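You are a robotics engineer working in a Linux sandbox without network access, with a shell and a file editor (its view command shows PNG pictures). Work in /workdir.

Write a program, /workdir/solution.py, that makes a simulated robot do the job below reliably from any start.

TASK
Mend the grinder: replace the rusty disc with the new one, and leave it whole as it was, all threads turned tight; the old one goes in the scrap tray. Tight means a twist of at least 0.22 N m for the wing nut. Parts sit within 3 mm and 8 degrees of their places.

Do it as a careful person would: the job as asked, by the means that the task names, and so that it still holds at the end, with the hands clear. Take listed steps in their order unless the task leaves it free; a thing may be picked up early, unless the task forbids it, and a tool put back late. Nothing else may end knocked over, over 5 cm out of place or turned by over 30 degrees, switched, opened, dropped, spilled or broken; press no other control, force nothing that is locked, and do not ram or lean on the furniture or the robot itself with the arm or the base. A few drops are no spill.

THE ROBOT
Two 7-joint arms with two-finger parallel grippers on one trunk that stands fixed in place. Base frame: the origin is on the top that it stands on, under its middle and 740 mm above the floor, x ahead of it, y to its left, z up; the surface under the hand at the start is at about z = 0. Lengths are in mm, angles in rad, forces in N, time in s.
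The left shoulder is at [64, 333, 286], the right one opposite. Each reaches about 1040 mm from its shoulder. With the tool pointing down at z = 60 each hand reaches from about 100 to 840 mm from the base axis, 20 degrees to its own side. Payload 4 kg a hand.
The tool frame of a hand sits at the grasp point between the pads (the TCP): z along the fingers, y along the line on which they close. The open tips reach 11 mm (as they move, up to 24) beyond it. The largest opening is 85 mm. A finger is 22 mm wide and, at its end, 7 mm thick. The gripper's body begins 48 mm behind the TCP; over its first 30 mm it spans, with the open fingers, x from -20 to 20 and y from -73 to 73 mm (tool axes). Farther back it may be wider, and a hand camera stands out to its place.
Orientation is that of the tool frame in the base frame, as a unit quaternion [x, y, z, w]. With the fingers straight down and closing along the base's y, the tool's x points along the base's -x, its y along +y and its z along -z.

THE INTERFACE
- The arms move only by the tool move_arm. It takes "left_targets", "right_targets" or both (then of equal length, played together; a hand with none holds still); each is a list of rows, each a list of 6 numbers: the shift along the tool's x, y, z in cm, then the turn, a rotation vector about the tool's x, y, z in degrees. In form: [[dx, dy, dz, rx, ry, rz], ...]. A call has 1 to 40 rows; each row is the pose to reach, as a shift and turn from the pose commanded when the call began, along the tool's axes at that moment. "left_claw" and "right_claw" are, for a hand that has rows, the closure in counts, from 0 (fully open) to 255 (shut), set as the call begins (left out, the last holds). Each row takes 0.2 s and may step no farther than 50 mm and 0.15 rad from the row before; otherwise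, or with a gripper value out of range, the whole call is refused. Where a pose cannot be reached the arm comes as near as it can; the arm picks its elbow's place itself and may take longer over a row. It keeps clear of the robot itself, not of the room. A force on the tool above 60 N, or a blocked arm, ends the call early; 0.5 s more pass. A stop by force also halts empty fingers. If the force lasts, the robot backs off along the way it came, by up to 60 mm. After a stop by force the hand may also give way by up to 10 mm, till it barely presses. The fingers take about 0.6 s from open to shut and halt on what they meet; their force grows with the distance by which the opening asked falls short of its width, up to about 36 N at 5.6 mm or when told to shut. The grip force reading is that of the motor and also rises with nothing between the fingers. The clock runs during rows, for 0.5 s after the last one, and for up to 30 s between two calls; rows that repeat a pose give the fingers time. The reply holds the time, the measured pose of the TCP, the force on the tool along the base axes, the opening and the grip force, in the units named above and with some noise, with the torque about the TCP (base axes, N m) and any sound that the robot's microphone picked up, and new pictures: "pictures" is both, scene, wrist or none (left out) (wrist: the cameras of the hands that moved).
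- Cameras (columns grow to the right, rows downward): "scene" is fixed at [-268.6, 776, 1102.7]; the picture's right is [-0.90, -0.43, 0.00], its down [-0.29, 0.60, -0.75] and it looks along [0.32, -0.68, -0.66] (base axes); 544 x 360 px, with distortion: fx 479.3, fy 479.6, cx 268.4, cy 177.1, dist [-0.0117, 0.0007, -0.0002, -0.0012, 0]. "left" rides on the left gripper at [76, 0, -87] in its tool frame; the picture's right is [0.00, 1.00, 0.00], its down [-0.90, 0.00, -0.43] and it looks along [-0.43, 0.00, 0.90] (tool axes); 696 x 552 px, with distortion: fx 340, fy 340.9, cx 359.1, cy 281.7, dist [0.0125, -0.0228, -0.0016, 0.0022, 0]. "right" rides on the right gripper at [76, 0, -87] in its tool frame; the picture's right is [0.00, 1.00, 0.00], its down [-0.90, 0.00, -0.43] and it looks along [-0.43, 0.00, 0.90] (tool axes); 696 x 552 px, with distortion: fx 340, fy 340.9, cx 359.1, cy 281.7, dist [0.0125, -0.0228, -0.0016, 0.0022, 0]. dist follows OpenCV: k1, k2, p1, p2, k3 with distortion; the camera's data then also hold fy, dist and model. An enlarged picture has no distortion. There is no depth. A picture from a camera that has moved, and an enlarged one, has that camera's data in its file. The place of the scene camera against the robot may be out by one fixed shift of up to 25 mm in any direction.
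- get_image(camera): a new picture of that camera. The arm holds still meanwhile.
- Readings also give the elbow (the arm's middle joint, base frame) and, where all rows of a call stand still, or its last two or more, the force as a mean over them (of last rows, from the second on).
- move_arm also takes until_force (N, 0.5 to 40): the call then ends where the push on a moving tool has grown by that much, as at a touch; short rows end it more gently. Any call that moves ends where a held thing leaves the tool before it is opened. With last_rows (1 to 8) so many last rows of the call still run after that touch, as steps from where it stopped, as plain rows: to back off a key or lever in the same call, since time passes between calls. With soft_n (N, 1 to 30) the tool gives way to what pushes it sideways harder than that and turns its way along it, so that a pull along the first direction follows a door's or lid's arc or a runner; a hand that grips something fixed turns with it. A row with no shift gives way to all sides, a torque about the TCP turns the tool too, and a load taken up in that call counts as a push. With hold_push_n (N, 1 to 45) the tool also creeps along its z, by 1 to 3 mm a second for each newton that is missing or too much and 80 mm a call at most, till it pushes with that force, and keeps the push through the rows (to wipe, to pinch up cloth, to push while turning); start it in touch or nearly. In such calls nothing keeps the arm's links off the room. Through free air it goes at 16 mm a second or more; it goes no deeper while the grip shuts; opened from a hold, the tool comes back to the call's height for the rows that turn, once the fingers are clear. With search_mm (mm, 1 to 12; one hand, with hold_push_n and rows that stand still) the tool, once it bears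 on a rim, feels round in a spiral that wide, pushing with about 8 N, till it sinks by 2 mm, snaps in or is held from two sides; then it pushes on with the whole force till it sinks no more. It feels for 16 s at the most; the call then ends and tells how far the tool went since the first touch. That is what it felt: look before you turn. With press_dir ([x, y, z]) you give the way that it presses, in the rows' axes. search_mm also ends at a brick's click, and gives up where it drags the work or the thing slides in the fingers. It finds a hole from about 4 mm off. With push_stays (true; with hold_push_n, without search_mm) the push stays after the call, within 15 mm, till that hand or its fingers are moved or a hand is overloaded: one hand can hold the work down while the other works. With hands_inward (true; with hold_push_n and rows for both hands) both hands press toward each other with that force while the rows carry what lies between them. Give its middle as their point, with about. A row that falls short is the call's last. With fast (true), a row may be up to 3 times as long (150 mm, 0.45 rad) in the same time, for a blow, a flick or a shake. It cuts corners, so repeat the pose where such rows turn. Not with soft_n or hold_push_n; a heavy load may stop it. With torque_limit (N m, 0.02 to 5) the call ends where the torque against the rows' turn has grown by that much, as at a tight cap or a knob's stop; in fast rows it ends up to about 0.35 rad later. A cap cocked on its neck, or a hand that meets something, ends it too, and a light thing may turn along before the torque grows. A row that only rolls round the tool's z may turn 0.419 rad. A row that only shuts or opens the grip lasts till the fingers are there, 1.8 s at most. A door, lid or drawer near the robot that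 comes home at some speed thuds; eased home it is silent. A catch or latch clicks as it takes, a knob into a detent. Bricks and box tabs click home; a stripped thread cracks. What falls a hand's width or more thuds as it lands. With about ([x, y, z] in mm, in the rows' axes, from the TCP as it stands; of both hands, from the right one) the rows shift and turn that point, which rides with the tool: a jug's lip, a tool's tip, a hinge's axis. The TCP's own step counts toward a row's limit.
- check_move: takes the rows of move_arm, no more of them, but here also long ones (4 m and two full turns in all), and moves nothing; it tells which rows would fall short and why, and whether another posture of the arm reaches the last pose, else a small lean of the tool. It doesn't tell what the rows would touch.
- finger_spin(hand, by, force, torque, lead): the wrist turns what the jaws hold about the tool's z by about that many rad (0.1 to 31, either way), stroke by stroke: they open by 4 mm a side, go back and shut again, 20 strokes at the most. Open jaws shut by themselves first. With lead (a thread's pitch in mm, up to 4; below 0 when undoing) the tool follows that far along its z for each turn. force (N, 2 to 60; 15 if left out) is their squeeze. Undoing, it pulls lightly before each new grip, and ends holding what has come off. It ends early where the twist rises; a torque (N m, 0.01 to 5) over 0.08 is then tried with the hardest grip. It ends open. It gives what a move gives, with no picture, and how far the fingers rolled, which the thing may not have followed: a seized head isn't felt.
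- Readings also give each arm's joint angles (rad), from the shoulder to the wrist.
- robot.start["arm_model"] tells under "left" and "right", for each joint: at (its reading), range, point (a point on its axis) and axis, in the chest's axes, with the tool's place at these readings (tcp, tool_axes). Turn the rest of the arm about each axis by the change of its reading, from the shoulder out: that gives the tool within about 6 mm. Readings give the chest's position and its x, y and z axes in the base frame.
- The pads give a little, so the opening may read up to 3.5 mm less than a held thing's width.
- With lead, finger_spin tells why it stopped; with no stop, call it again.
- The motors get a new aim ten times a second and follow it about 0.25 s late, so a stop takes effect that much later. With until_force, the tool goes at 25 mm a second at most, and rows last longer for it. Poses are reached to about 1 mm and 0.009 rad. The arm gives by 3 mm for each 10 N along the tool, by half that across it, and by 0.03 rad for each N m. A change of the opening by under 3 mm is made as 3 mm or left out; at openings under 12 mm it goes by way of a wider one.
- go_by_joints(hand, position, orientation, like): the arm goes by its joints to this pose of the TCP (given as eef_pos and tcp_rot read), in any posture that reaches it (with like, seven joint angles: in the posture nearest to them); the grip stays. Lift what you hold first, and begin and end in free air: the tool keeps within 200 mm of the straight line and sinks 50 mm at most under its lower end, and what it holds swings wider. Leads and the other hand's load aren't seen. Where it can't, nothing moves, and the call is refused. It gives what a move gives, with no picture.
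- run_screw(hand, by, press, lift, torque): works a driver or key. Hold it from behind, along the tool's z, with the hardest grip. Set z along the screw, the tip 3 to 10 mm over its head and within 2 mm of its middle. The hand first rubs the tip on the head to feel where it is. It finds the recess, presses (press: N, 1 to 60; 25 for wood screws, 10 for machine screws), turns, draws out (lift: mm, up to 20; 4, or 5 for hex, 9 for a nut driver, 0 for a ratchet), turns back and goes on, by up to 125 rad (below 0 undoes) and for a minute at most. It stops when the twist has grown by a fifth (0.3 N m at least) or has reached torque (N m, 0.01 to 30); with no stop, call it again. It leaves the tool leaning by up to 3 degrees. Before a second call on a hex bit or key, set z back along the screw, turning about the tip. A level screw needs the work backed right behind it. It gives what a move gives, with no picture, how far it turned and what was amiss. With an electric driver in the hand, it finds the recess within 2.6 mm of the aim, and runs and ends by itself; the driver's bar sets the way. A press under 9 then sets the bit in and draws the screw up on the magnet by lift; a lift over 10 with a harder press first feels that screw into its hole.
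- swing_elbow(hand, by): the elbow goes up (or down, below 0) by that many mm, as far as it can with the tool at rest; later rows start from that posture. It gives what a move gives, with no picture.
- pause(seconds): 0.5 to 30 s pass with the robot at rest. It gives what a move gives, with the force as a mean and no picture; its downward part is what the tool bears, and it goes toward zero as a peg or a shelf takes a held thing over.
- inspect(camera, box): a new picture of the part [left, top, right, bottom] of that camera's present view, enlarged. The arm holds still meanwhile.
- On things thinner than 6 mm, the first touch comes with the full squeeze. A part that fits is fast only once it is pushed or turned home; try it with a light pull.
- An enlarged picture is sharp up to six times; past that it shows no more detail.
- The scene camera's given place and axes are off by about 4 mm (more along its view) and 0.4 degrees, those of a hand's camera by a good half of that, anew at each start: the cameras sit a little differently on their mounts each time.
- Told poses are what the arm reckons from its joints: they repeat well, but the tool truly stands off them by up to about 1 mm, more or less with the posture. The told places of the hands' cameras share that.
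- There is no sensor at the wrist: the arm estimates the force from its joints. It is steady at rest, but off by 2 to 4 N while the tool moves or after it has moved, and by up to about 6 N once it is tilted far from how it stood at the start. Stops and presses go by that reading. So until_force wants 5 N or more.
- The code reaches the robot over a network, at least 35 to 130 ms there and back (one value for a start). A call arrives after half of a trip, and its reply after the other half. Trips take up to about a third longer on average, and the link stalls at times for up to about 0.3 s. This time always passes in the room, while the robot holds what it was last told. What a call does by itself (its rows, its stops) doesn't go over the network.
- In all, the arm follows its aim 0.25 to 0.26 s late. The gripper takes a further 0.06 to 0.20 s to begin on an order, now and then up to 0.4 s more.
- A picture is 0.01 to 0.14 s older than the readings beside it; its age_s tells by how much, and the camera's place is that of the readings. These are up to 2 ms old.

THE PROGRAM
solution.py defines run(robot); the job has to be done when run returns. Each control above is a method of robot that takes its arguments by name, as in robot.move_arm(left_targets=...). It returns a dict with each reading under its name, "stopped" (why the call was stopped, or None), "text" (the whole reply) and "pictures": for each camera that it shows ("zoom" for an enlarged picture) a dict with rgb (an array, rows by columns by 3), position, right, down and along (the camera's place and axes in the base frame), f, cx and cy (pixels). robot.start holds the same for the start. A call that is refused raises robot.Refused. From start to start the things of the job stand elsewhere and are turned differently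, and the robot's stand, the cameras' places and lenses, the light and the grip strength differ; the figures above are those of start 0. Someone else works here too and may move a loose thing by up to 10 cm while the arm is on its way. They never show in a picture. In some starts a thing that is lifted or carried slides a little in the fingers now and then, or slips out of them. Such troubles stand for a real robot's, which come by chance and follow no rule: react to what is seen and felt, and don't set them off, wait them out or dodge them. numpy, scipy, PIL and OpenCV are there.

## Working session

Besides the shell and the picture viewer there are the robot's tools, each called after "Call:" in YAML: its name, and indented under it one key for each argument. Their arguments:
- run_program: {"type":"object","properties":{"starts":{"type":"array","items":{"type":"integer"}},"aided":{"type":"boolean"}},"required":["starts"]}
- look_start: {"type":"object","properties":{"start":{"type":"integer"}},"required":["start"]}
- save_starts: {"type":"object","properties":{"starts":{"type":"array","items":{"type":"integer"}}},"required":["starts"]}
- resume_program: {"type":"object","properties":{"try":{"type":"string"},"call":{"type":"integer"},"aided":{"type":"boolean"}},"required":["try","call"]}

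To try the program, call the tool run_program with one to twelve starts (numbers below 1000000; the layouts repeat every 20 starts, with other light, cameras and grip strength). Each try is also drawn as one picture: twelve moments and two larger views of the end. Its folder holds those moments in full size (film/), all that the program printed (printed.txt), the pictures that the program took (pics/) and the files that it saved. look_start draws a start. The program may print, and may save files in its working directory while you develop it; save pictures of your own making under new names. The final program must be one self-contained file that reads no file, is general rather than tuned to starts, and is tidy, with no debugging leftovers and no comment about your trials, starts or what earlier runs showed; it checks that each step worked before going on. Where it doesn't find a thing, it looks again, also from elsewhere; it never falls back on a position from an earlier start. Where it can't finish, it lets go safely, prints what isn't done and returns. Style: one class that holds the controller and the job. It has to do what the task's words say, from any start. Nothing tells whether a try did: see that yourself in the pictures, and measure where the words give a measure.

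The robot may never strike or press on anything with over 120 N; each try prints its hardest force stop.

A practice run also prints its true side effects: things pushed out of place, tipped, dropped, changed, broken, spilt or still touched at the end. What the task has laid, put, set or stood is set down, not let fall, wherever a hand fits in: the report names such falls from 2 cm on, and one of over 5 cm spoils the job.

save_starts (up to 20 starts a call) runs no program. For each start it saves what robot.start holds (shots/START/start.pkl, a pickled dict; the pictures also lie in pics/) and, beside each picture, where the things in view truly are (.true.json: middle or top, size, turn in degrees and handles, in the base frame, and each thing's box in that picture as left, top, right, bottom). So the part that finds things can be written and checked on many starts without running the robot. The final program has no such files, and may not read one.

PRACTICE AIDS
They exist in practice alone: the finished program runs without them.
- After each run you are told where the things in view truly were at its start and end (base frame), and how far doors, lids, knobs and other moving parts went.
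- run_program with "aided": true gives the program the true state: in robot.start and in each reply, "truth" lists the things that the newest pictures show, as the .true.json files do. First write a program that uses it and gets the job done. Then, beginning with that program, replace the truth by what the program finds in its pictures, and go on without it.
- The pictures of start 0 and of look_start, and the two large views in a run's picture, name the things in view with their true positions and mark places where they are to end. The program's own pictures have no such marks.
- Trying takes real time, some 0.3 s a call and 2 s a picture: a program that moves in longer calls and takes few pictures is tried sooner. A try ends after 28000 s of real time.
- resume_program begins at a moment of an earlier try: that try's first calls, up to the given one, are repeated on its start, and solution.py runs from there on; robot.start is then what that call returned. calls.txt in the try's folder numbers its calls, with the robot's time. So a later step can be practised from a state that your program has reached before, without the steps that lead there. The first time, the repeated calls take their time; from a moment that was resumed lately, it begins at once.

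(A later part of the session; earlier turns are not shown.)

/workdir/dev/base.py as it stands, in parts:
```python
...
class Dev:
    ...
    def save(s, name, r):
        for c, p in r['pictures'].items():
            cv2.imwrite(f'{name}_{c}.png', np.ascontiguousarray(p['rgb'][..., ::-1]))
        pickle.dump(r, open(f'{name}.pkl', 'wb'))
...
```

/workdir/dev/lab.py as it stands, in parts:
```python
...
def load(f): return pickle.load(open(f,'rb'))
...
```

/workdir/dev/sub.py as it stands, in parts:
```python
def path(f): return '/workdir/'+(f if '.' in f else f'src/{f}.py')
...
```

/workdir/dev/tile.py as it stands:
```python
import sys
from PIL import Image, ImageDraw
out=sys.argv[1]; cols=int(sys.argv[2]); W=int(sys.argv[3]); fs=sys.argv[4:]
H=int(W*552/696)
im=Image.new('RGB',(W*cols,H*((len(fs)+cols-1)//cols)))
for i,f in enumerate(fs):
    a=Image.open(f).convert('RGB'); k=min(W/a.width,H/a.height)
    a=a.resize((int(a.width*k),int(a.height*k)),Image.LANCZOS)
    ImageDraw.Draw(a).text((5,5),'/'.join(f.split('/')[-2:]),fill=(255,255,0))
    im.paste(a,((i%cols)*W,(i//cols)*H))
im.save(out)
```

Call:
run_program:
  starts: [11310,12311,13312,14313,15314,16315,17316,18317,19318,20319]

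```text
start 11310: the program ran to its end; ended at 948 s after 426 calls; force stops 0; side effects: none; picture: runs/037_start11310/film.png
truly, at the start (base frame, mm): new disc middle [536.0, -207.0, 14.0], turned 148.0 degrees; pressure bridge middle [361.0, -134.0, 153.0], turned -45.0 degrees; wing nut middle [310.0, -83.0, 152.0], turned -45.0 degrees; wing nut middle [412.0, -185.0, 152.0], turned -45.0 degrees; rusty disc middle [361.0, -134.0, 114.0], turned -45.0 degrees; scrap tray top [194.0, 39.0, 4.0], turned -18.0 degrees
truly, at the end (base frame, mm): new disc middle [360.0, -135.0, 114.0], turned 134.0 degrees; pressure bridge middle [361.0, -134.0, 153.0], turned -45.0 degrees; wing nut middle [310.0, -83.0, 152.0], turned 94.0 degrees; wing nut middle [412.0, -185.0, 152.0], turned 85.0 degrees; rusty disc middle [194.0, 38.0, 18.0], turned 11.0 degrees; scrap tray top [194.0, 39.0, 4.0], turned -18.0 degrees; scrap tray middle [194.0, 39.0, 20.0], turned -18.0 degrees
Trouble: the second wing nut slipped out of the fingers.
The grinder is mended.

start 12311: the program ran to its end; ended at 943 s after 467 calls; force stops 0; side effects: none; picture: runs/037_start12311/film.png
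truly, at the start (base frame, mm): new disc middle [529.0, -207.0, 14.0], turned 141.0 degrees; pressure bridge middle [361.0, -134.0, 153.0], turned -45.0 degrees; wing nut middle [310.0, -83.0, 152.0], turned -45.0 degrees; wing nut middle [412.0, -185.0, 152.0], turned -45.0 degrees; rusty disc middle [361.0, -134.0, 114.0], turned -45.0 degrees; scrap tray top [127.0, -123.0, 4.0], turned -26.0 degrees
truly, at the end (base frame, mm): new disc middle [361.0, -134.0, 114.0], turned 135.0 degrees; pressure bridge middle [361.0, -135.0, 153.0], turned -45.0 degrees; wing nut middle [310.0, -83.0, 152.0], turned 90.0 degrees; wing nut middle [412.0, -185.0, 152.0], turned 94.0 degrees; rusty disc middle [126.0, -120.0, 18.0], turned -52.0 degrees; scrap tray top [127.0, -123.0, 4.0], turned -26.0 degrees; scrap tray middle [127.0, -123.0, 20.0], turned -26.0 degrees; noodle bowl middle [177.0, 488.0, 43.0], turned -45.0 degrees
The grinder is mended.

start 13312: the program ran to its end; ended at 928 s after 455 calls; force stops 0; side effects: none; picture: runs/037_start13312/film.png
truly, at the start (base frame, mm): new disc middle [458.0, -331.0, 14.0], turned -43.0 degrees; pressure bridge middle [361.0, -134.0, 153.0], turned -45.0 degrees; wing nut middle [310.0, -83.0, 152.0], turned -45.0 degrees; wing nut middle [412.0, -185.0, 152.0], turned -45.0 degrees; rusty disc middle [361.0, -134.0, 114.0], turned -45.0 degrees; scrap tray top [264.0, 89.0, 4.0], turned -55.0 degrees; scrap tray middle [264.0, 89.0, 20.0], turned -55.0 degrees
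truly, at the end (base frame, mm): new disc middle [360.0, -134.0, 114.0], turned -44.0 degrees; pressure bridge middle [360.0, -134.0, 153.0], turned -45.0 degrees; wing nut middle [310.0, -83.0, 152.0], turned 68.0 degrees; wing nut middle [412.0, -185.0, 152.0], turned -103.0 degrees; rusty disc middle [262.0, 89.0, 18.0], turned -26.0 degrees; scrap tray top [264.0, 89.0, 4.0], turned -55.0 degrees; scrap tray middle [264.0, 89.0, 20.0], turned -55.0 degrees
Trouble: the bridge is not where it should be.
The grinder is mended.

start 14313: the program ran to its end; ended at 1018 s after 491 calls; force stops 0; side effects: none; picture: runs/037_start14313/film.png
truly, at the start (base frame, mm): new disc middle [359.0, -342.0, 14.0], turned 96.0 degrees; pressure bridge middle [361.0, -134.0, 153.0], turned -45.0 degrees; wing nut middle [310.0, -83.0, 152.0], turned -45.0 degrees; wing nut middle [412.0, -185.0, 152.0], turned -45.0 degrees; rusty disc middle [361.0, -134.0, 114.0], turned -45.0 degrees; scrap tray top [259.0, 115.0, 4.0], turned -51.0 degrees; leaflet middle [712.0, -176.0, 133.0], turned -41.0 degrees
truly, at the end (base frame, mm): new disc middle [361.0, -134.0, 114.0], turned 135.0 degrees; pressure bridge middle [360.0, -134.0, 153.0], turned -45.0 degrees; wing nut middle [310.0, -83.0, 152.0], turned 99.0 degrees; wing nut middle [412.0, -185.0, 152.0], turned 88.0 degrees; rusty disc middle [258.0, 115.0, 18.0], turned -24.0 degrees; scrap tray top [259.0, 115.0, 4.0], turned -51.0 degrees; scrap tray middle [259.0, 115.0, 20.0], turned -51.0 degrees; noodle bowl middle [177.0, 488.0, 43.0], turned -45.0 degrees
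Trouble: the bridge slipped out of the fingers.
Trouble: the bridge slipped out of the fingers.
The grinder is mended.

start 15314: the program ran to its end; ended at 925 s after 427 calls; force stops 0; side effects: none; picture: runs/037_start15314/film.png
truly, at the start (base frame, mm): new disc middle [241.0, 119.0, 14.0], turned -53.0 degrees; pressure bridge middle [310.0, 300.0, 153.0], turned -90.0 degrees; wing nut middle [310.0, 372.0, 152.0], turned -90.0 degrees; wing nut middle [310.0, 228.0, 152.0], turned -90.0 degrees; rusty disc middle [310.0, 300.0, 114.0], turned -90.0 degrees; scrap tray top [266.0, 528.0, 4.0], turned -89.0 degrees; leaflet middle [547.0, -93.0, 133.0], turned -76.0 degrees; scrap tray middle [266.0, 528.0, 20.0], turned -89.0 degrees
truly, at the end (base frame, mm): new disc middle [310.0, 300.0, 114.0], turned 0.0 degrees; pressure bridge middle [310.0, 300.0, 153.0], turned -90.0 degrees; wing nut middle [310.0, 372.0, 152.0], turned 61.0 degrees; wing nut middle [310.0, 228.0, 152.0], turned 12.0 degrees; rusty disc middle [265.0, 527.0, 18.0], turned 14.0 degrees; scrap tray top [266.0, 528.0, 4.0], turned -89.0 degrees; scrap tray middle [266.0, 528.0, 20.0], turned -89.0 degrees
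The grinder is mended.

start 16315: the program ran to its end; ended at 922 s after 453 calls; force stops 0; side effects: none; picture: runs/037_start16315/film.png
truly, at the start (base frame, mm): new disc middle [389.0, -201.0, 14.0], turned 115.0 degrees; pressure bridge middle [290.0, -64.0, 153.0], turned -45.0 degrees; wing nut middle [239.0, -13.0, 152.0], turned -45.0 degrees; wing nut middle [341.0, -115.0, 152.0], turned -45.0 degrees; rusty disc middle [290.0, -64.0, 114.0], turned -45.0 degrees; scrap tray top [118.0, 140.0, 4.0], turned -53.0 degrees; scrap tray middle [118.0, 140.0, 20.0], turned -53.0 degrees; leaflet middle [660.0, -77.0, 133.0], turned -62.0 degrees; scrubbing brush middle [323.0, 398.0, 42.0], turned -39.0 degrees
truly, at the end (base frame, mm): new disc middle [290.0, -64.0, 114.0], turned 136.0 degrees; pressure bridge middle [290.0, -63.0, 153.0], turned -45.0 degrees; wing nut middle [239.0, -13.0, 152.0], turned -77.0 degrees; wing nut middle [341.0, -115.0, 152.0], turned 55.0 degrees; rusty disc middle [118.0, 139.0, 18.0], turned -37.0 degrees; scrap tray top [118.0, 140.0, 4.0], turned -53.0 degrees; scrap tray middle [118.0, 140.0, 20.0], turned -53.0 degrees
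The grinder is mended.

start 17316: the program ran to its end; ended at 948 s after 446 calls; force stops 0; side effects: none; picture: runs/037_start17316/film.png
truly, at the start (base frame, mm): new disc middle [106.0, -157.0, 14.0], turned -12.0 degrees; pressure bridge middle [260.0, -50.0, 153.0], turned -90.0 degrees; wing nut middle [260.0, 22.0, 152.0], turned -90.0 degrees; wing nut middle [260.0, -122.0, 152.0], turned -90.0 degrees; rusty disc middle [260.0, -50.0, 114.0], turned -90.0 degrees; scrap tray top [129.0, 164.0, 4.0], turned -75.0 degrees
truly, at the end (base frame, mm): new disc middle [260.0, -50.0, 114.0], turned 0.0 degrees; pressure bridge middle [261.0, -49.0, 153.0], turned -90.0 degrees; wing nut middle [260.0, 22.0, 152.0], turned -7.0 degrees; wing nut middle [260.0, -122.0, 152.0], turned -180.0 degrees; rusty disc middle [129.0, 165.0, 18.0], turned -67.0 degrees; scrap tray top [129.0, 164.0, 4.0], turned -75.0 degrees; scrap tray middle [129.0, 164.0, 20.0], turned -75.0 degrees
The grinder is mended.

start 18317: the program ran to its end; ended at 1124 s after 529 calls; force stops 0; side effects: none; picture: runs/037_start18317/film.png
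truly, at the start (base frame, mm): new disc middle [483.0, -327.0, 14.0], turned 170.0 degrees; pressure bridge middle [361.0, -134.0, 153.0], turned -45.0 degrees; wing nut middle [310.0, -83.0, 152.0], turned -45.0 degrees; wing nut middle [412.0, -185.0, 152.0], turned -45.0 degrees; rusty disc middle [361.0, -134.0, 114.0], turned -45.0 degrees; scrap tray top [254.0, 86.0, 4.0], turned -48.0 degrees; scrap tray middle [254.0, 86.0, 20.0], turned -48.0 degrees; scrubbing brush middle [393.0, 327.0, 42.0], turned -39.0 degrees
truly, at the end (base frame, mm): new disc middle [361.0, -135.0, 114.0], turned -135.0 degrees; pressure bridge middle [360.0, -134.0, 153.0], turned -45.0 degrees; wing nut middle [310.0, -83.0, 152.0], turned -83.0 degrees; wing nut middle [412.0, -185.0, 152.0], turned 79.0 degrees; rusty disc middle [256.0, 86.0, 18.0], turned -26.0 degrees; scrap tray top [254.0, 86.0, 4.0], turned -48.0 degrees; scrap tray middle [254.0, 86.0, 20.0], turned -48.0 degrees; noodle bowl middle [177.0, 488.0, 43.0], turned -45.0 degrees
Trouble: the first wing nut slipped out of the fingers.
Trouble: the bridge slipped out of the fingers.
Trouble: the first wing nut is not where it should be.
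The grinder is mended.

start 19318: the program ran to its end; ended at 911 s after 417 calls; force stops 0; side effects: none; picture: runs/037_start19318/film.png
truly, at the start (base frame, mm): new disc middle [195.0, 101.0, 14.0], turned 117.0 degrees; pressure bridge middle [360.0, 250.0, 153.0], turned -90.0 degrees; wing nut middle [360.0, 322.0, 152.0], turned -90.0 degrees; wing nut middle [360.0, 178.0, 152.0], turned -90.0 degrees; rusty disc middle [360.0, 250.0, 114.0], turned -90.0 degrees; scrap tray top [298.0, 466.0, 4.0], turned -53.0 degrees; leaflet middle [617.0, -51.0, 133.0], turned -84.0 degrees; scrap tray middle [298.0, 466.0, 20.0], turned -53.0 degrees; scrubbing brush middle [710.0, 553.0, 42.0], turned -84.0 degrees
truly, at the end (base frame, mm): new disc middle [360.0, 250.0, 114.0], turned 180.0 degrees; pressure bridge middle [360.0, 250.0, 153.0], turned -90.0 degrees; wing nut middle [360.0, 322.0, 152.0], turned 47.0 degrees; wing nut middle [360.0, 178.0, 152.0], turned 34.0 degrees; rusty disc middle [298.0, 466.0, 18.0], turned -31.0 degrees; scrap tray top [298.0, 466.0, 4.0], turned -53.0 degrees; scrap tray middle [298.0, 466.0, 20.0], turned -53.0 degrees
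The grinder is mended.

start 20319: the program ran to its end; ended at 927 s after 428 calls; force stops 0; side effects: none; picture: runs/037_start20319/film.png
truly, at the start (base frame, mm): new disc middle [403.0, -212.0, 14.0], turned 163.0 degrees; pressure bridge middle [290.0, -64.0, 153.0], turned -45.0 degrees; wing nut middle [239.0, -13.0, 152.0], turned -45.0 degrees; wing nut middle [341.0, -115.0, 152.0], turned -45.0 degrees; rusty disc middle [290.0, -64.0, 114.0], turned -45.0 degrees; scrap tray top [182.0, 95.0, 4.0], turned -127.0 degrees; leaflet middle [605.0, -61.0, 133.0], turned -40.0 degrees
truly, at the end (base frame, mm): new disc middle [290.0, -64.0, 114.0], turned -134.0 degrees; pressure bridge middle [290.0, -64.0, 153.0], turned -45.0 degrees; wing nut middle [239.0, -13.0, 152.0], turned 105.0 degrees; wing nut middle [341.0, -115.0, 152.0], turned 99.0 degrees; rusty disc middle [182.0, 95.0, 18.0], turned -17.0 degrees; scrap tray top [182.0, 95.0, 4.0], turned -127.0 degrees; scrap tray middle [182.0, 95.0, 20.0], turned -127.0 degrees; leaflet middle [605.0, -61.0, 133.0], turned -40.0 degrees
The grinder is mended.
```

```bash
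cd /workdir; rm -rf dev/src_v6; cp -r src dev/src_v6; cp solution.py dev/final_v6f.py
cat > dev/ends.py <<'EOF'
import sys,glob
from PIL import Image, ImageDraw
ds=sorted(glob.glob(f'/workdir/runs/{sys.argv[1]}_*'))
out=Image.new('RGB',(3*660,((len(ds)+2)//3)*228))
for i,d in enumerate(ds):
    f=Image.open(d+'/film.png').convert('RGB'); im=Image.new('RGB',(1115,400)); im.paste(f.crop((18,600,622,1000)),(0,0)); im.paste(f.crop((705,600,1215,1000)),(605,0))
    im=im.resize((636,228),Image.LANCZOS); ImageDraw.Draw(im).text((4,214),d.split('start')[-1],fill=(255,255,0)); out.paste(im,(i%3*660,i//3*228))
out.save('/tmp/ends.png')
EOF
python dev/ends.py 037
for s in 18317 13312; do python - <<EOF
import glob,json,os
print($s,' '.join(f"{os.path.basename(f)[:-5]}{[round(v) for v in json.load(open(f))['position']]}".replace(' ','') for f in sorted(glob.glob('/workdir/runs/037_start$s/pics/*.json')) if 'zoom' not in f and int(os.path.basename(f)[:3])>25))
EOF
done
```

```text
18317 203_right[100,-126,199] 238_right[254,164,290] 284_right[537,90,223] 312_right[269,114,215]
13312 108_right[380,-347,199] 189_right[156,-26,198] 217_right[541,-5,225] 250_right[276,118,217] 308_right[520,-157,467] 311_right[589,-43,467] 314_right[455,-40,468]
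```

View /tmp/ends.png

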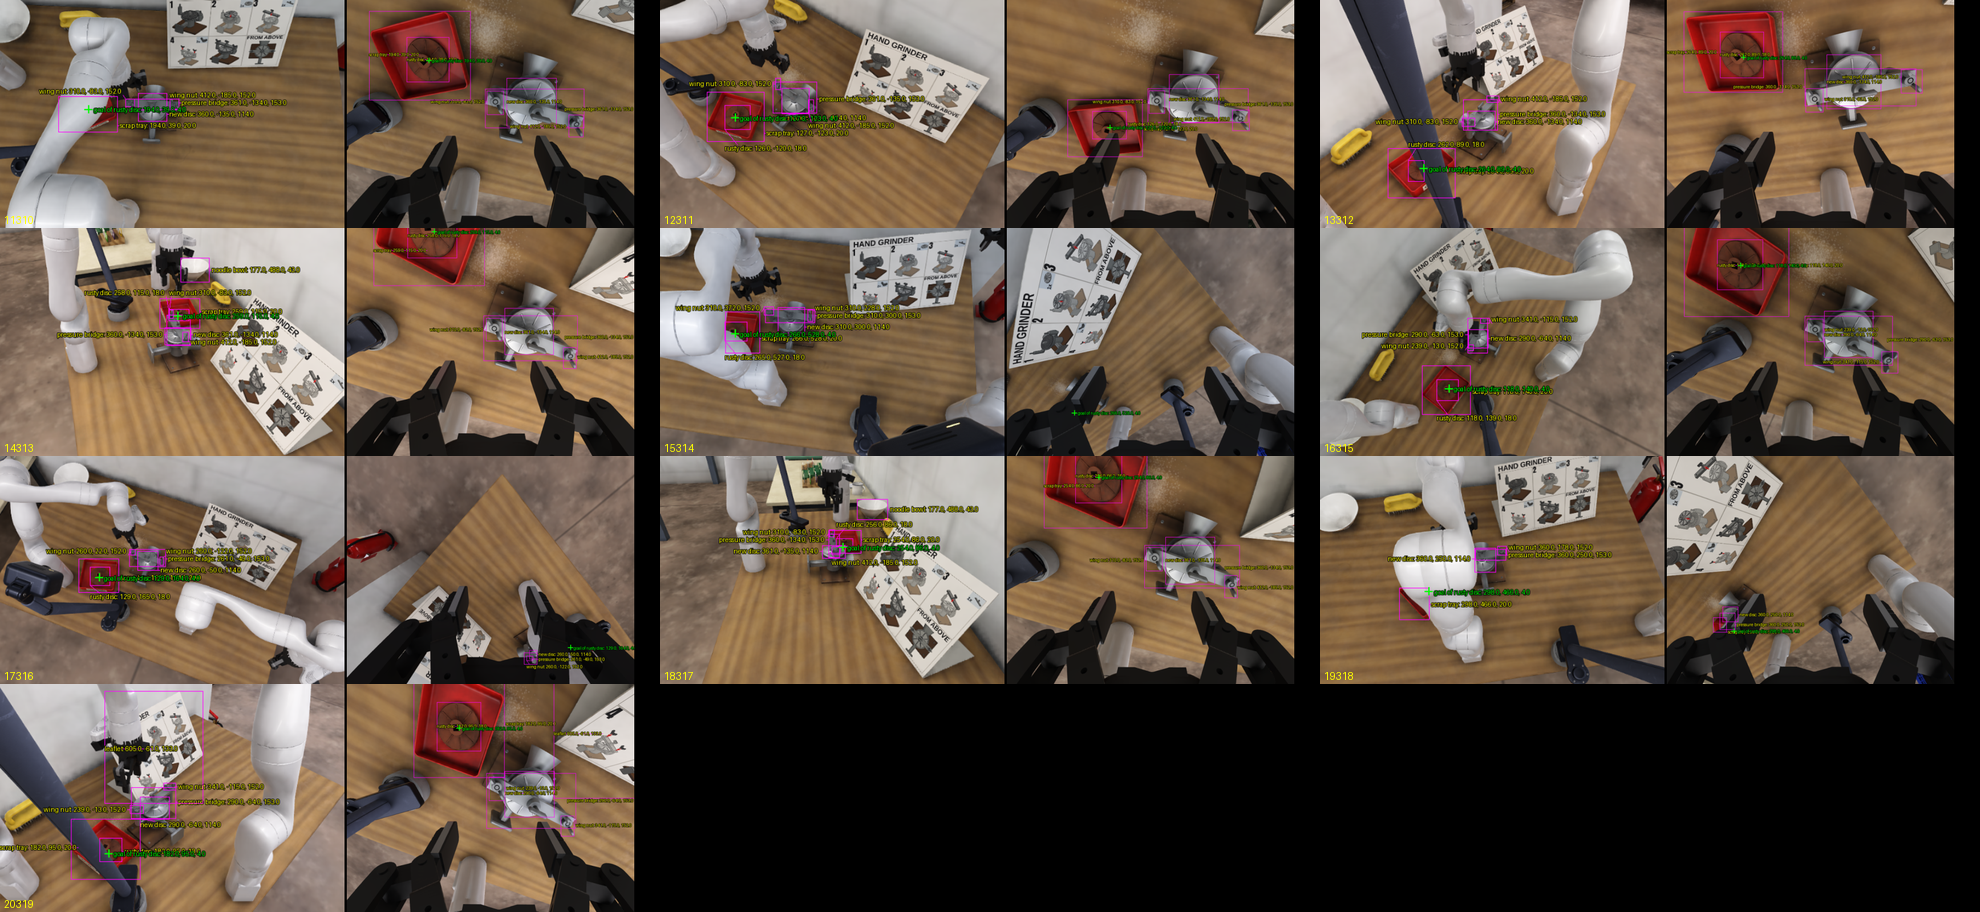

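```bash
cd /workdir && python - <<'EOF'
import glob,json,os,numpy as np
out=[]
for f in sorted(glob.glob('/workdir/runs/037_start18317/pics/*.json')):
    d=json.load(open(f)); n=os.path.basename(f)[:-5]
    if int(n[:3])>100:
        p=np.array(d['position']); a=np.array(d['along']); q=p-a*p[2]/a[2]
        out.append(f"{n}:z{p[2]:.0f}>({q[0]:.0f},{q[1]:.0f})")
print(' '.join(out))
EOF
```

```text
104_zoom:z291>(436,-242) 113_zoom:z357>(355,-148) 116_zoom:z358>(370,-147) 119_zoom:z358>(376,-133) 122_zoom:z358>(368,-121) 126_zoom:z358>(352,-121) 129_zoom:z357>(346,-134) 133_zoom:z343>(291,-304) 136_zoom:z339>(250,-22) 138_zoom:z290>(267,-38) 200_zoom:z290>(354,-128) 203_right:z199>(191,-96) 205_zoom:z189>(195,-96) 212_zoom:z188>(195,-96) 216_zoom:z354>(425,-199) 219_zoom:z298>(409,-181) 224_zoom:z267>(399,-171) 237_zoom:z290>(255,26) 238_right:z290>(255,26) 239_zoom:z290>(255,26) 242_zoom:z358>(356,-148) 245_zoom:z358>(372,-148) 249_zoom:z358>(380,-133) 252_zoom:z358>(369,-120) 255_zoom:z358>(355,-121) 258_zoom:z358>(348,-136) 265_zoom:z394>(417,-232) 269_zoom:z353>(428,-200) 271_zoom:z297>(409,-181) 278_zoom:z267>(397,-172) 280_zoom:z297>(408,-182) 284_right:z223>(457,21) 286_zoom:z222>(457,21) 292_zoom:z222>(457,21) 296_zoom:z312>(312,-185) 298_zoom:z256>(329,-167) 307_zoom:z227>(340,-157) 311_zoom:z215>(227,22) 312_right:z215>(227,22) 313_zoom:z215>(227,22) 315_zoom:z215>(245,63) 321_zoom:z216>(244,63) 325_zoom:z213>(462,-336) 331_zoom:z159>(486,-326) 337_zoom:z129>(498,-322) 341_zoom:z293>(333,-246) 342_zoom:z293>(333,-246) 346_zoom:z258>(351,-177) 353_zoom:z313>(345,-204) 358_zoom:z220>(458,21) 363_zoom:z167>(477,38) 372_zoom:z137>(488,48) 376_zoom:z306>(432,-164) 377_zoom:z306>(432,-164) 380_zoom:z302>(410,-183) 387_zoom:z354>(427,-201) 391_zoom:z201>(346,-259) 396_zoom:z145>(371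,-262) 403_zoom:z358>(356,-150) 406_zoom:z357>(371,-149) 409_zoom:z357>(380,-133) 412_zoom:z357>(370,-121) 416_zoom:z357>(355,-122) 419_zoom:z356>(347,-136) 422_zoom:z342>(292,-304) 426_zoom:z199>(348,-259) 428_zoom:z144>(371,-262) 437_zoom:z114>(386,-262) 442_zoom:z281>(440,-257) 443_zoom:z281>(440,-257) 449_zoom:z275>(431,-234) 502_zoom:z306>(365,-233) 507_zoom:z199>(162,-105) 512_zoom:z143>(186,-98) 518_zoom:z114>(198,-95) 522_zoom:z281>(364,-140) 523_zoom:z281>(363,-140) 529_zoom:z274>(348,-120) 582_zoom:z306>(280,-146)
```

Call:
run_program:
  starts: [21400,22401,23402,24403,25404,26405,27406,28407,29408,30409]

```text
start 21400: the program ran to its end; ended at 1022 s after 548 calls; force stops 0; side effects: none; picture: runs/038_start21400/film.png
truly, at the start (base frame, mm): new disc middle [250.0, 1.0, 14.0], turned 76.0 degrees; pressure bridge middle [276.0, -290.0, 153.0], turned 135.0 degrees; wing nut middle [327.0, -341.0, 152.0], turned 135.0 degrees; wing nut middle [225.0, -239.0, 152.0], turned 135.0 degrees; rusty disc middle [276.0, -290.0, 114.0], turned 135.0 degrees; scrap tray top [470.0, -458.0, 4.0], turned 121.0 degrees; scrap tray middle [470.0, -458.0, 20.0], turned 121.0 degrees
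truly, at the end (base frame, mm): new disc middle [276.0, -289.0, 114.0], turned -45.0 degrees; pressure bridge middle [275.0, -290.0, 153.0], turned 135.0 degrees; wing nut middle [327.0, -341.0, 152.0], turned -144.0 degrees; wing nut middle [225.0, -239.0, 152.0], turned -135.0 degrees; rusty disc middle [469.0, -457.0, 18.0], turned 73.0 degrees; scrap tray top [470.0, -458.0, 4.0], turned 121.0 degrees; scrap tray middle [470.0, -458.0, 20.0], turned 121.0 degrees
Trouble: the arm did not get through (no room for the elbow).
The grinder is mended.

start 22401: the program ran to its end; ended at 931 s after 436 calls; force stops 0; side effects: none; picture: runs/038_start22401/film.png
truly, at the start (base frame, mm): new disc middle [299.0, -436.0, 14.0], turned -5.0 degrees; pressure bridge middle [260.0, -200.0, 153.0], turned -90.0 degrees; wing nut middle [260.0, -128.0, 152.0], turned -90.0 degrees; wing nut middle [260.0, -272.0, 152.0], turned -90.0 degrees; rusty disc middle [260.0, -200.0, 114.0], turned -90.0 degrees; scrap tray top [181.0, 36.0, 4.0], turned -57.0 degrees; leaflet middle [527.0, -554.0, 133.0], turned -93.0 degrees; scrubbing brush middle [610.0, 103.0, 42.0], turned -84.0 degrees
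truly, at the end (base frame, mm): new disc middle [260.0, -200.0, 114.0], turned 90.0 degrees; pressure bridge middle [261.0, -199.0, 153.0], turned -90.0 degrees; wing nut middle [260.0, -128.0, 152.0], turned -84.0 degrees; wing nut middle [260.0, -272.0, 152.0], turned 84.0 degrees; rusty disc middle [182.0, 35.0, 18.0], turned -81.0 degrees; scrap tray top [181.0, 36.0, 4.0], turned -57.0 degrees; scrap tray middle [181.0, 36.0, 20.0], turned -57.0 degrees
The grinder is mended.

start 23402: the program ran to its end; ended at 942 s after 449 calls; force stops 0; side effects: none; picture: runs/038_start23402/film.png
truly, at the start (base frame, mm): new disc middle [307.0, -292.0, 14.0], turned 21.0 degrees; pressure bridge middle [219.0, -64.0, 153.0], turned -45.0 degrees; wing nut middle [168.0, -13.0, 152.0], turned -45.0 degrees; wing nut middle [270.0, -115.0, 152.0], turned -45.0 degrees; rusty disc middle [219.0, -64.0, 114.0], turned -45.0 degrees; scrap tray top [97.0, 132.0, 4.0], turned -33.0 degrees; leaflet middle [611.0, -164.0, 133.0], turned -64.0 degrees
truly, at the end (base frame, mm): new disc middle [219.0, -64.0, 114.0], turned 45.0 degrees; pressure bridge middle [220.0, -64.0, 153.0], turned -45.0 degrees; wing nut middle [168.0, -13.0, 152.0], turned 72.0 degrees; wing nut middle [270.0, -115.0, 152.0], turned 107.0 degrees; rusty disc middle [98.0, 132.0, 18.0], turned -36.0 degrees; scrap tray top [97.0, 132.0, 4.0], turned -33.0 degrees; scrap tray middle [97.0, 132.0, 20.0], turned -33.0 degrees
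Trouble: the bridge is not where it should be.
The grinder is mended.

start 24403: the program ran to its end; ended at 1026 s after 505 calls; force stops 0; side effects: none; picture: runs/038_start24403/film.png
truly, at the start (base frame, mm): new disc middle [180.0, 195.0, 14.0], turned 142.0 degrees; pressure bridge middle [361.0, 276.0, 153.0], turned -135.0 degrees; wing nut middle [412.0, 327.0, 152.0], turned -135.0 degrees; wing nut middle [310.0, 225.0, 152.0], turned -135.0 degrees; rusty disc middle [361.0, 276.0, 114.0], turned -135.0 degrees; scrap tray top [531.0, 448.0, 4.0], turned -114.0 degrees; leaflet middle [237.0, -75.0, 133.0], turned -143.0 degrees; scrap tray middle [531.0, 448.0, 20.0], turned -114.0 degrees
truly, at the end (base frame, mm): new disc middle [360.0, 276.0, 114.0], turned 135.0 degrees; pressure bridge middle [361.0, 277.0, 153.0], turned -135.0 degrees; wing nut middle [412.0, 327.0, 152.0], turned -124.0 degrees; wing nut middle [310.0, 225.0, 152.0], turned -136.0 degrees; scrap tray middle [531.0, 448.0, 20.0], turned -114.0 degrees
Trouble: the new disc slipped out of the fingers.
The grinder is mended.

start 25404: the program ran to its end; ended at 908 s after 446 calls; force stops 0; side effects: none; picture: runs/038_start25404/film.png
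truly, at the start (base frame, mm): new disc middle [334.0, -234.0, 14.0], turned -76.0 degrees; pressure bridge middle [290.0, -64.0, 153.0], turned -45.0 degrees; wing nut middle [239.0, -13.0, 152.0], turned -45.0 degrees; wing nut middle [341.0, -115.0, 152.0], turned -45.0 degrees; rusty disc middle [290.0, -64.0, 114.0], turned -45.0 degrees; scrap tray top [143.0, 133.0, 4.0], turned -33.0 degrees; scrap tray middle [143.0, 133.0, 20.0], turned -33.0 degrees
truly, at the end (base frame, mm): new disc middle [290.0, -63.0, 114.0], turned -45.0 degrees; pressure bridge middle [290.0, -64.0, 153.0], turned -45.0 degrees; wing nut middle [239.0, -13.0, 152.0], turned -68.0 degrees; wing nut middle [341.0, -115.0, 152.0], turned 105.0 degrees; rusty disc middle [143.0, 134.0, 18.0], turned -10.0 degrees; scrap tray top [143.0, 133.0, 4.0], turned -33.0 degrees; scrap tray middle [143.0, 133.0, 20.0], turned -33.0 degrees
The grinder is mended.

start 26405: the program ran to its end; ended at 932 s after 444 calls; force stops 0; side effects: none; picture: runs/038_start26405/film.png
truly, at the start (base frame, mm): new disc middle [351.0, -439.0, 14.0], turned -156.0 degrees; pressure bridge middle [360.0, -250.0, 153.0], turned -90.0 degrees; wing nut middle [360.0, -178.0, 152.0], turned -90.0 degrees; wing nut middle [360.0, -322.0, 152.0], turned -90.0 degrees; rusty disc middle [360.0, -250.0, 114.0], turned -90.0 degrees; scrap tray top [218.0, -100.0, 4.0], turned -117.0 degrees; leaflet middle [637.0, -580.0, 133.0], turned -95.0 degrees; scrubbing brush middle [710.0, 53.0, 42.0], turned -84.0 degrees; scrap tray middle [218.0, -100.0, 20.0], turned -117.0 degrees
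truly, at the end (base frame, mm): new disc middle [360.0, -250.0, 114.0], turned -90.0 degrees; pressure bridge middle [360.0, -249.0, 153.0], turned -90.0 degrees; wing nut middle [360.0, -178.0, 152.0], turned -94.0 degrees; wing nut middle [360.0, -322.0, 152.0], turned -118.0 degrees; rusty disc middle [218.0, -100.0, 18.0], turned -65.0 degrees; scrap tray top [218.0, -100.0, 4.0], turned -117.0 degrees; scrap tray middle [218.0, -100.0, 20.0], turned -117.0 degrees
Trouble: the bridge is not where it should be.
The grinder is mended.

start 27406: the program ran to its end; ended at 1018 s after 481 calls; force stops 0; side effects: none; picture: runs/038_start27406/film.png
truly, at the start (base frame, mm): new disc middle [442.0, -208.0, 14.0], turned 7.0 degrees; pressure bridge middle [290.0, -64.0, 153.0], turned -45.0 degrees; wing nut middle [239.0, -13.0, 152.0], turned -45.0 degrees; wing nut middle [341.0, -115.0, 152.0], turned -45.0 degrees; rusty disc middle [290.0, -64.0, 114.0], turned -45.0 degrees; scrap tray top [102.0, 104.0, 4.0], turned -47.0 degrees; leaflet middle [661.0, -106.0, 133.0], turned -33.0 degrees
truly, at the end (base frame, mm): new disc middle [290.0, -64.0, 114.0], turned 45.0 degrees; pressure bridge middle [290.0, -64.0, 153.0], turned -45.0 degrees; wing nut middle [239.0, -13.0, 152.0], turned -60.0 degrees; wing nut middle [341.0, -115.0, 152.0], turned 6.0 degrees; rusty disc middle [101.0, 104.0, 18.0], turned -5.0 degrees; scrap tray top [102.0, 104.0, 4.0], turned -47.0 degrees; scrap tray middle [102.0, 104.0, 20.0], turned -47.0 degrees
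Trouble: the first wing nut is not where it should be.
The grinder is mended.

start 28407: the program ran to its end; ended at 1029 s after 501 calls; force stops 0; side effects: none; picture: runs/038_start28407/film.png
truly, at the start (base frame, mm): new disc middle [260.0, -316.0, 14.0], turned 72.0 degrees; pressure bridge middle [219.0, -64.0, 153.0], turned -45.0 degrees; wing nut middle [168.0, -13.0, 152.0], turned -45.0 degrees; wing nut middle [270.0, -115.0, 152.0], turned -45.0 degrees; rusty disc middle [219.0, -64.0, 114.0], turned -45.0 degrees; scrap tray top [93.0, 125.0, 4.0], turned -42.0 degrees
truly, at the end (base frame, mm): new disc middle [219.0, -64.0, 114.0], turned 135.0 degrees; pressure bridge middle [218.0, -63.0, 153.0], turned -45.0 degrees; wing nut middle [168.0, -13.0, 152.0], turned 72.0 degrees; wing nut middle [270.0, -115.0, 152.0], turned -73.0 degrees; rusty disc middle [93.0, 124.0, 18.0], turned -34.0 degrees; scrap tray top [93.0, 125.0, 4.0], turned -42.0 degrees; scrap tray middle [93.0, 125.0, 20.0], turned -42.0 degrees; noodle bowl middle [35.0, 559.0, 43.0], turned -45.0 degrees
Trouble: the bridge slipped out of the fingers.
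Trouble: the new disc is not where it should be.
The grinder is mended.

start 29408: the program ran to its end; ended at 944 s after 429 calls; force stops 0; side effects: none; picture: runs/038_start29408/film.png
truly, at the start (base frame, mm): new disc middle [61.0, -199.0, 14.0], turned -88.0 degrees; pressure bridge middle [260.0, -50.0, 153.0], turned -90.0 degrees; wing nut middle [260.0, 22.0, 152.0], turned -90.0 degrees; wing nut middle [260.0, -122.0, 152.0], turned -90.0 degrees; rusty disc middle [260.0, -50.0, 114.0], turned -90.0 degrees; scrap tray top [206.0, 196.0, 4.0], turned -98.0 degrees; leaflet middle [463.0, -483.0, 133.0], turned -103.0 degrees
truly, at the end (base frame, mm): new disc middle [260.0, -50.0, 114.0], turned 0.0 degrees; pressure bridge middle [260.0, -50.0, 153.0], turned -90.0 degrees; wing nut middle [260.0, 22.0, 152.0], turned -15.0 degrees; wing nut middle [260.0, -122.0, 152.0], turned -20.0 degrees; rusty disc middle [206.0, 195.0, 18.0], turned -46.0 degrees; scrap tray top [206.0, 196.0, 4.0], turned -98.0 degrees; scrap tray middle [206.0, 196.0, 20.0], turned -98.0 degrees
The grinder is mended.

start 30409: the program ran to its end; ended at 903 s after 425 calls; force stops 0; side effects: none; picture: runs/038_start30409/film.png
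truly, at the start (base frame, mm): new disc middle [249.0, -244.0, 14.0], turned -38.0 degrees; pressure bridge middle [260.0, -50.0, 153.0], turned -90.0 degrees; wing nut middle [260.0, 22.0, 152.0], turned -90.0 degrees; wing nut middle [260.0, -122.0, 152.0], turned -90.0 degrees; rusty disc middle [260.0, -50.0, 114.0], turned -90.0 degrees; scrap tray top [240.0, 183.0, 4.0], turned -124.0 degrees; leaflet middle [448.0, -429.0, 133.0], turned -87.0 degrees; scrap tray middle [240.0, 183.0, 20.0], turned -124.0 degrees
truly, at the end (base frame, mm): new disc middle [260.0, -50.0, 114.0], turned 0.0 degrees; pressure bridge middle [260.0, -50.0, 153.0], turned -90.0 degrees; wing nut middle [260.0, 22.0, 152.0], turned -7.0 degrees; wing nut middle [260.0, -122.0, 152.0], turned -12.0 degrees; rusty disc middle [240.0, 183.0, 18.0], turned -110.0 degrees; scrap tray top [240.0, 183.0, 4.0], turned -124.0 degrees; scrap tray middle [240.0, 183.0, 20.0], turned -124.0 degrees
The grinder is mended.
```

View /workdir/runs/038_start24403/film.png

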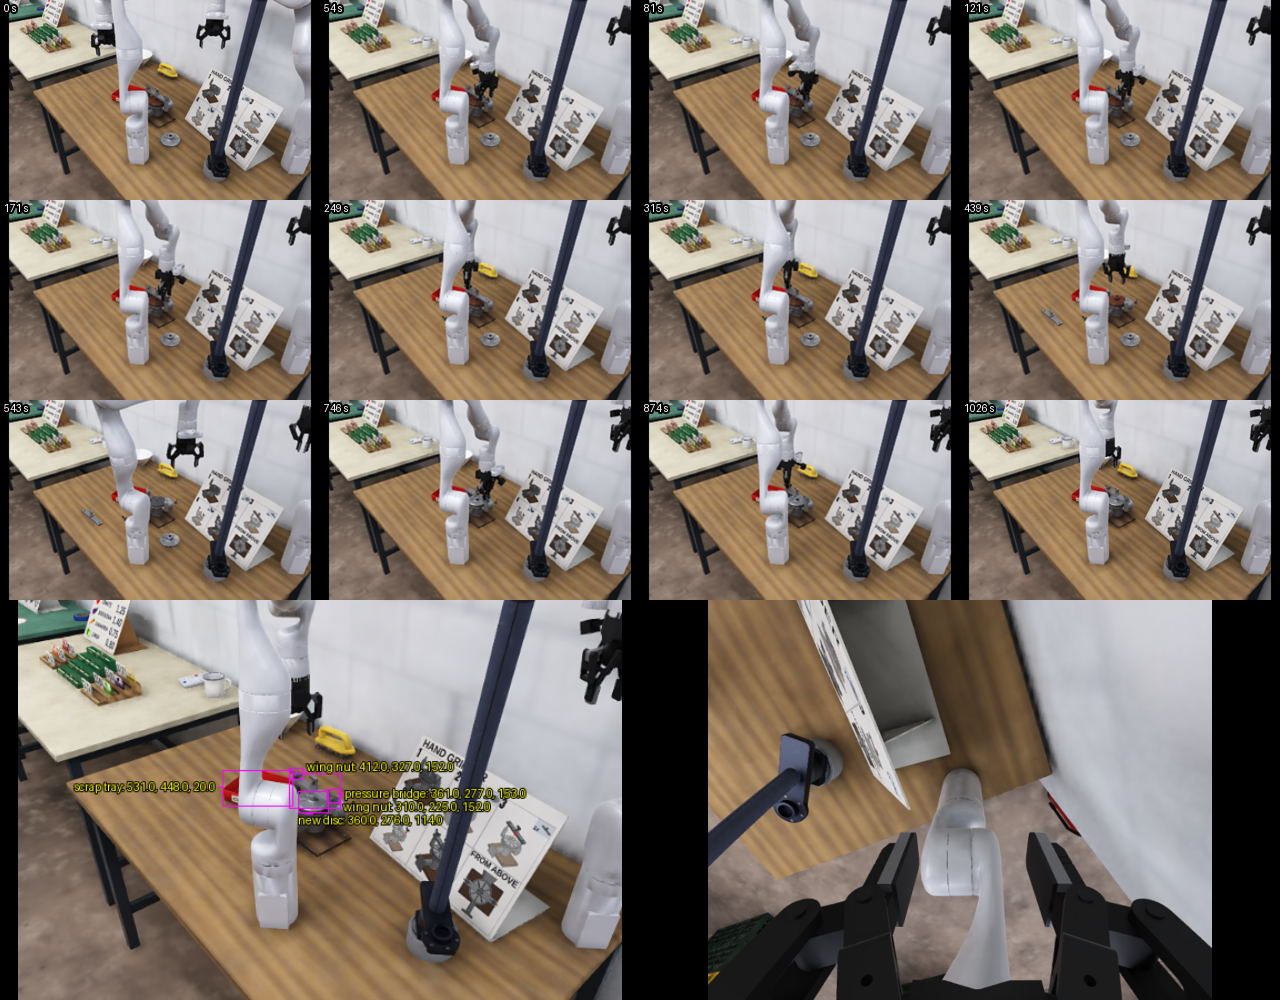

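View /workdir/runs/038_start21400/film.png

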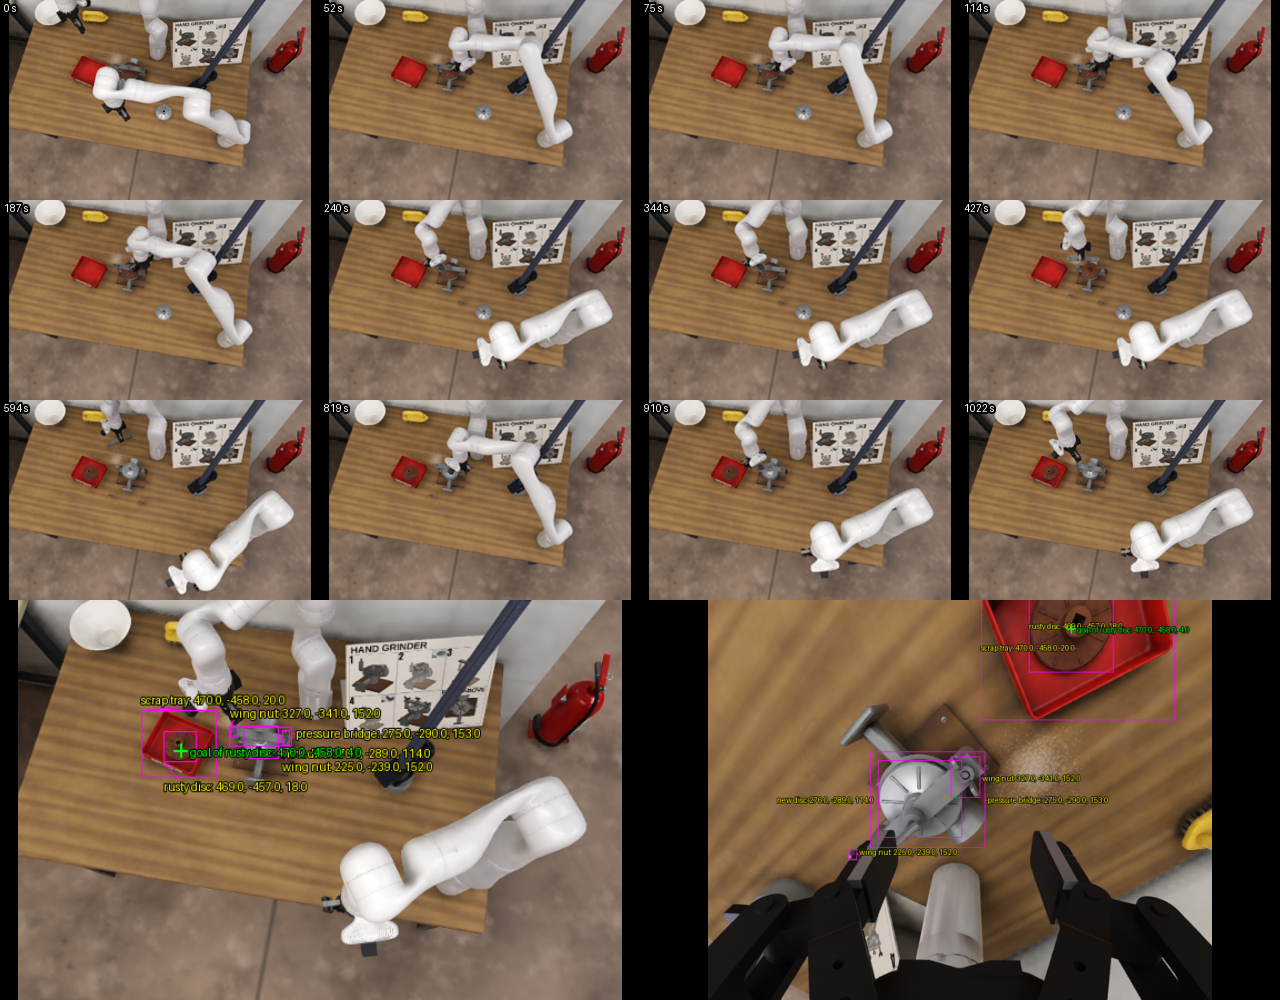

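```bash
cd /workdir; ls runs/038_start24403/film; python - <<'EOF'
import glob,json,os,numpy as np
out=[]
for f in sorted(glob.glob('/workdir/runs/038_start24403/pics/*.json')):
    d=json.load(open(f)); n=os.path.basename(f)[:-5]
    if int(n[:3])>230:
        p=np.array(d['position']); a=np.array(d['along']); q=p-a*p[2]/a[2]
        out.append(f"{n}:z{p[2]:.0f}>({q[0]:.0f},{q[1]:.0f})")
print(' '.join(out))
EOF
grep -v check_move runs/038_start21400/calls.txt | awk '{printf "%s:%d:%s ", $1,$2,substr($4,1,2)}' | cut -c1-6000 | tr ' ' '\n' | grep -n "sw\|go" | tr '\n' ' '
```

```text
00_0s.png
01_54s.png
02_81s.png
03_121s.png
04_171s.png
05_249s.png
06_315s.png
07_439s.png
08_543s.png
09_746s.png
10_874s.png
11_1026s.png
233_zoom:z311>(289,296) 238_zoom:z255>(317,289) 244_zoom:z226>(332,285) 248_zoom:z214>(465,432) 249_left:z214>(464,432) 250_zoom:z214>(464,432) 252_zoom:z214>(506,443) 259_zoom:z214>(504,442) 273_zoom:z211>(155,193) 283_zoom:z157>(179,196) 288_zoom:z127>(189,208) 308_left:z463>(363,179) 312_left:z464>(124,259) 315_left:z464>(173,14) 318_zoom:z274>(129,225) 335_zoom:z213>(174,172) 337_zoom:z158>(176,199) 343_zoom:z127>(178,214) 351_zoom:z292>(329,162) 352_zoom:z292>(329,162) 356_zoom:z256>(348,228) 362_zoom:z308>(342,206) 380_zoom:z219>(300,599) 385_zoom:z164>(317,618) 394_zoom:z134>(326,630) 398_zoom:z302>(334,206) 399_zoom:z302>(334,206) 403_zoom:z294>(317,233) 410_zoom:z346>(300,215) 414_zoom:z197>(314,425) 416_zoom:z142>(323,449) 424_zoom:z112>(328,462) 428_zoom:z277>(281,156) 429_zoom:z277>(281,157) 433_zoom:z272>(284,182) 483_zoom:z303>(244,211) 487_zoom:z196>(483,185) 489_zoom:z141>(508,178) 494_zoom:z111>(522,174) 498_zoom:z278>(409,253) 499_zoom:z278>(409,253) 502_zoom:z271>(410,276) 554_zoom:z303>(350,300)
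16:21:35:sw 85:93:218:sw 166:178:410:sw 168:180:411:sw 182:195:427:sw 184:197:429:sw 200:215:451:sw 228:245:486:sw 252:274:516:sw 254:276:518:sw 257:280:522:sw 259:282:524:sw 327:356:605:sw 329:358:607:sw 331:360:609:sw 349:379:626:sw 351:381:628:sw 354:384:631:sw 358:390:636:sw 431:466:827:sw 
```

```bash
cd /workdir && python dev/tile.py /tmp/t.png 4 480 runs/038_start24403/pics/{259_zoom,308_left,312_left,554_zoom}.png runs/037_start18317/pics/{391,396,422,426}_zoom.png; python dev/ends.py 038; md5sum solution.py runs/037_start11310/solution.py runs/038_start24403/solution.py
```

```text
8194729f10ecde2489d83967f7d07dee  solution.py
8194729f10ecde2489d83967f7d07dee  runs/037_start11310/solution.py
8194729f10ecde2489d83967f7d07dee  runs/038_start24403/solution.py
```

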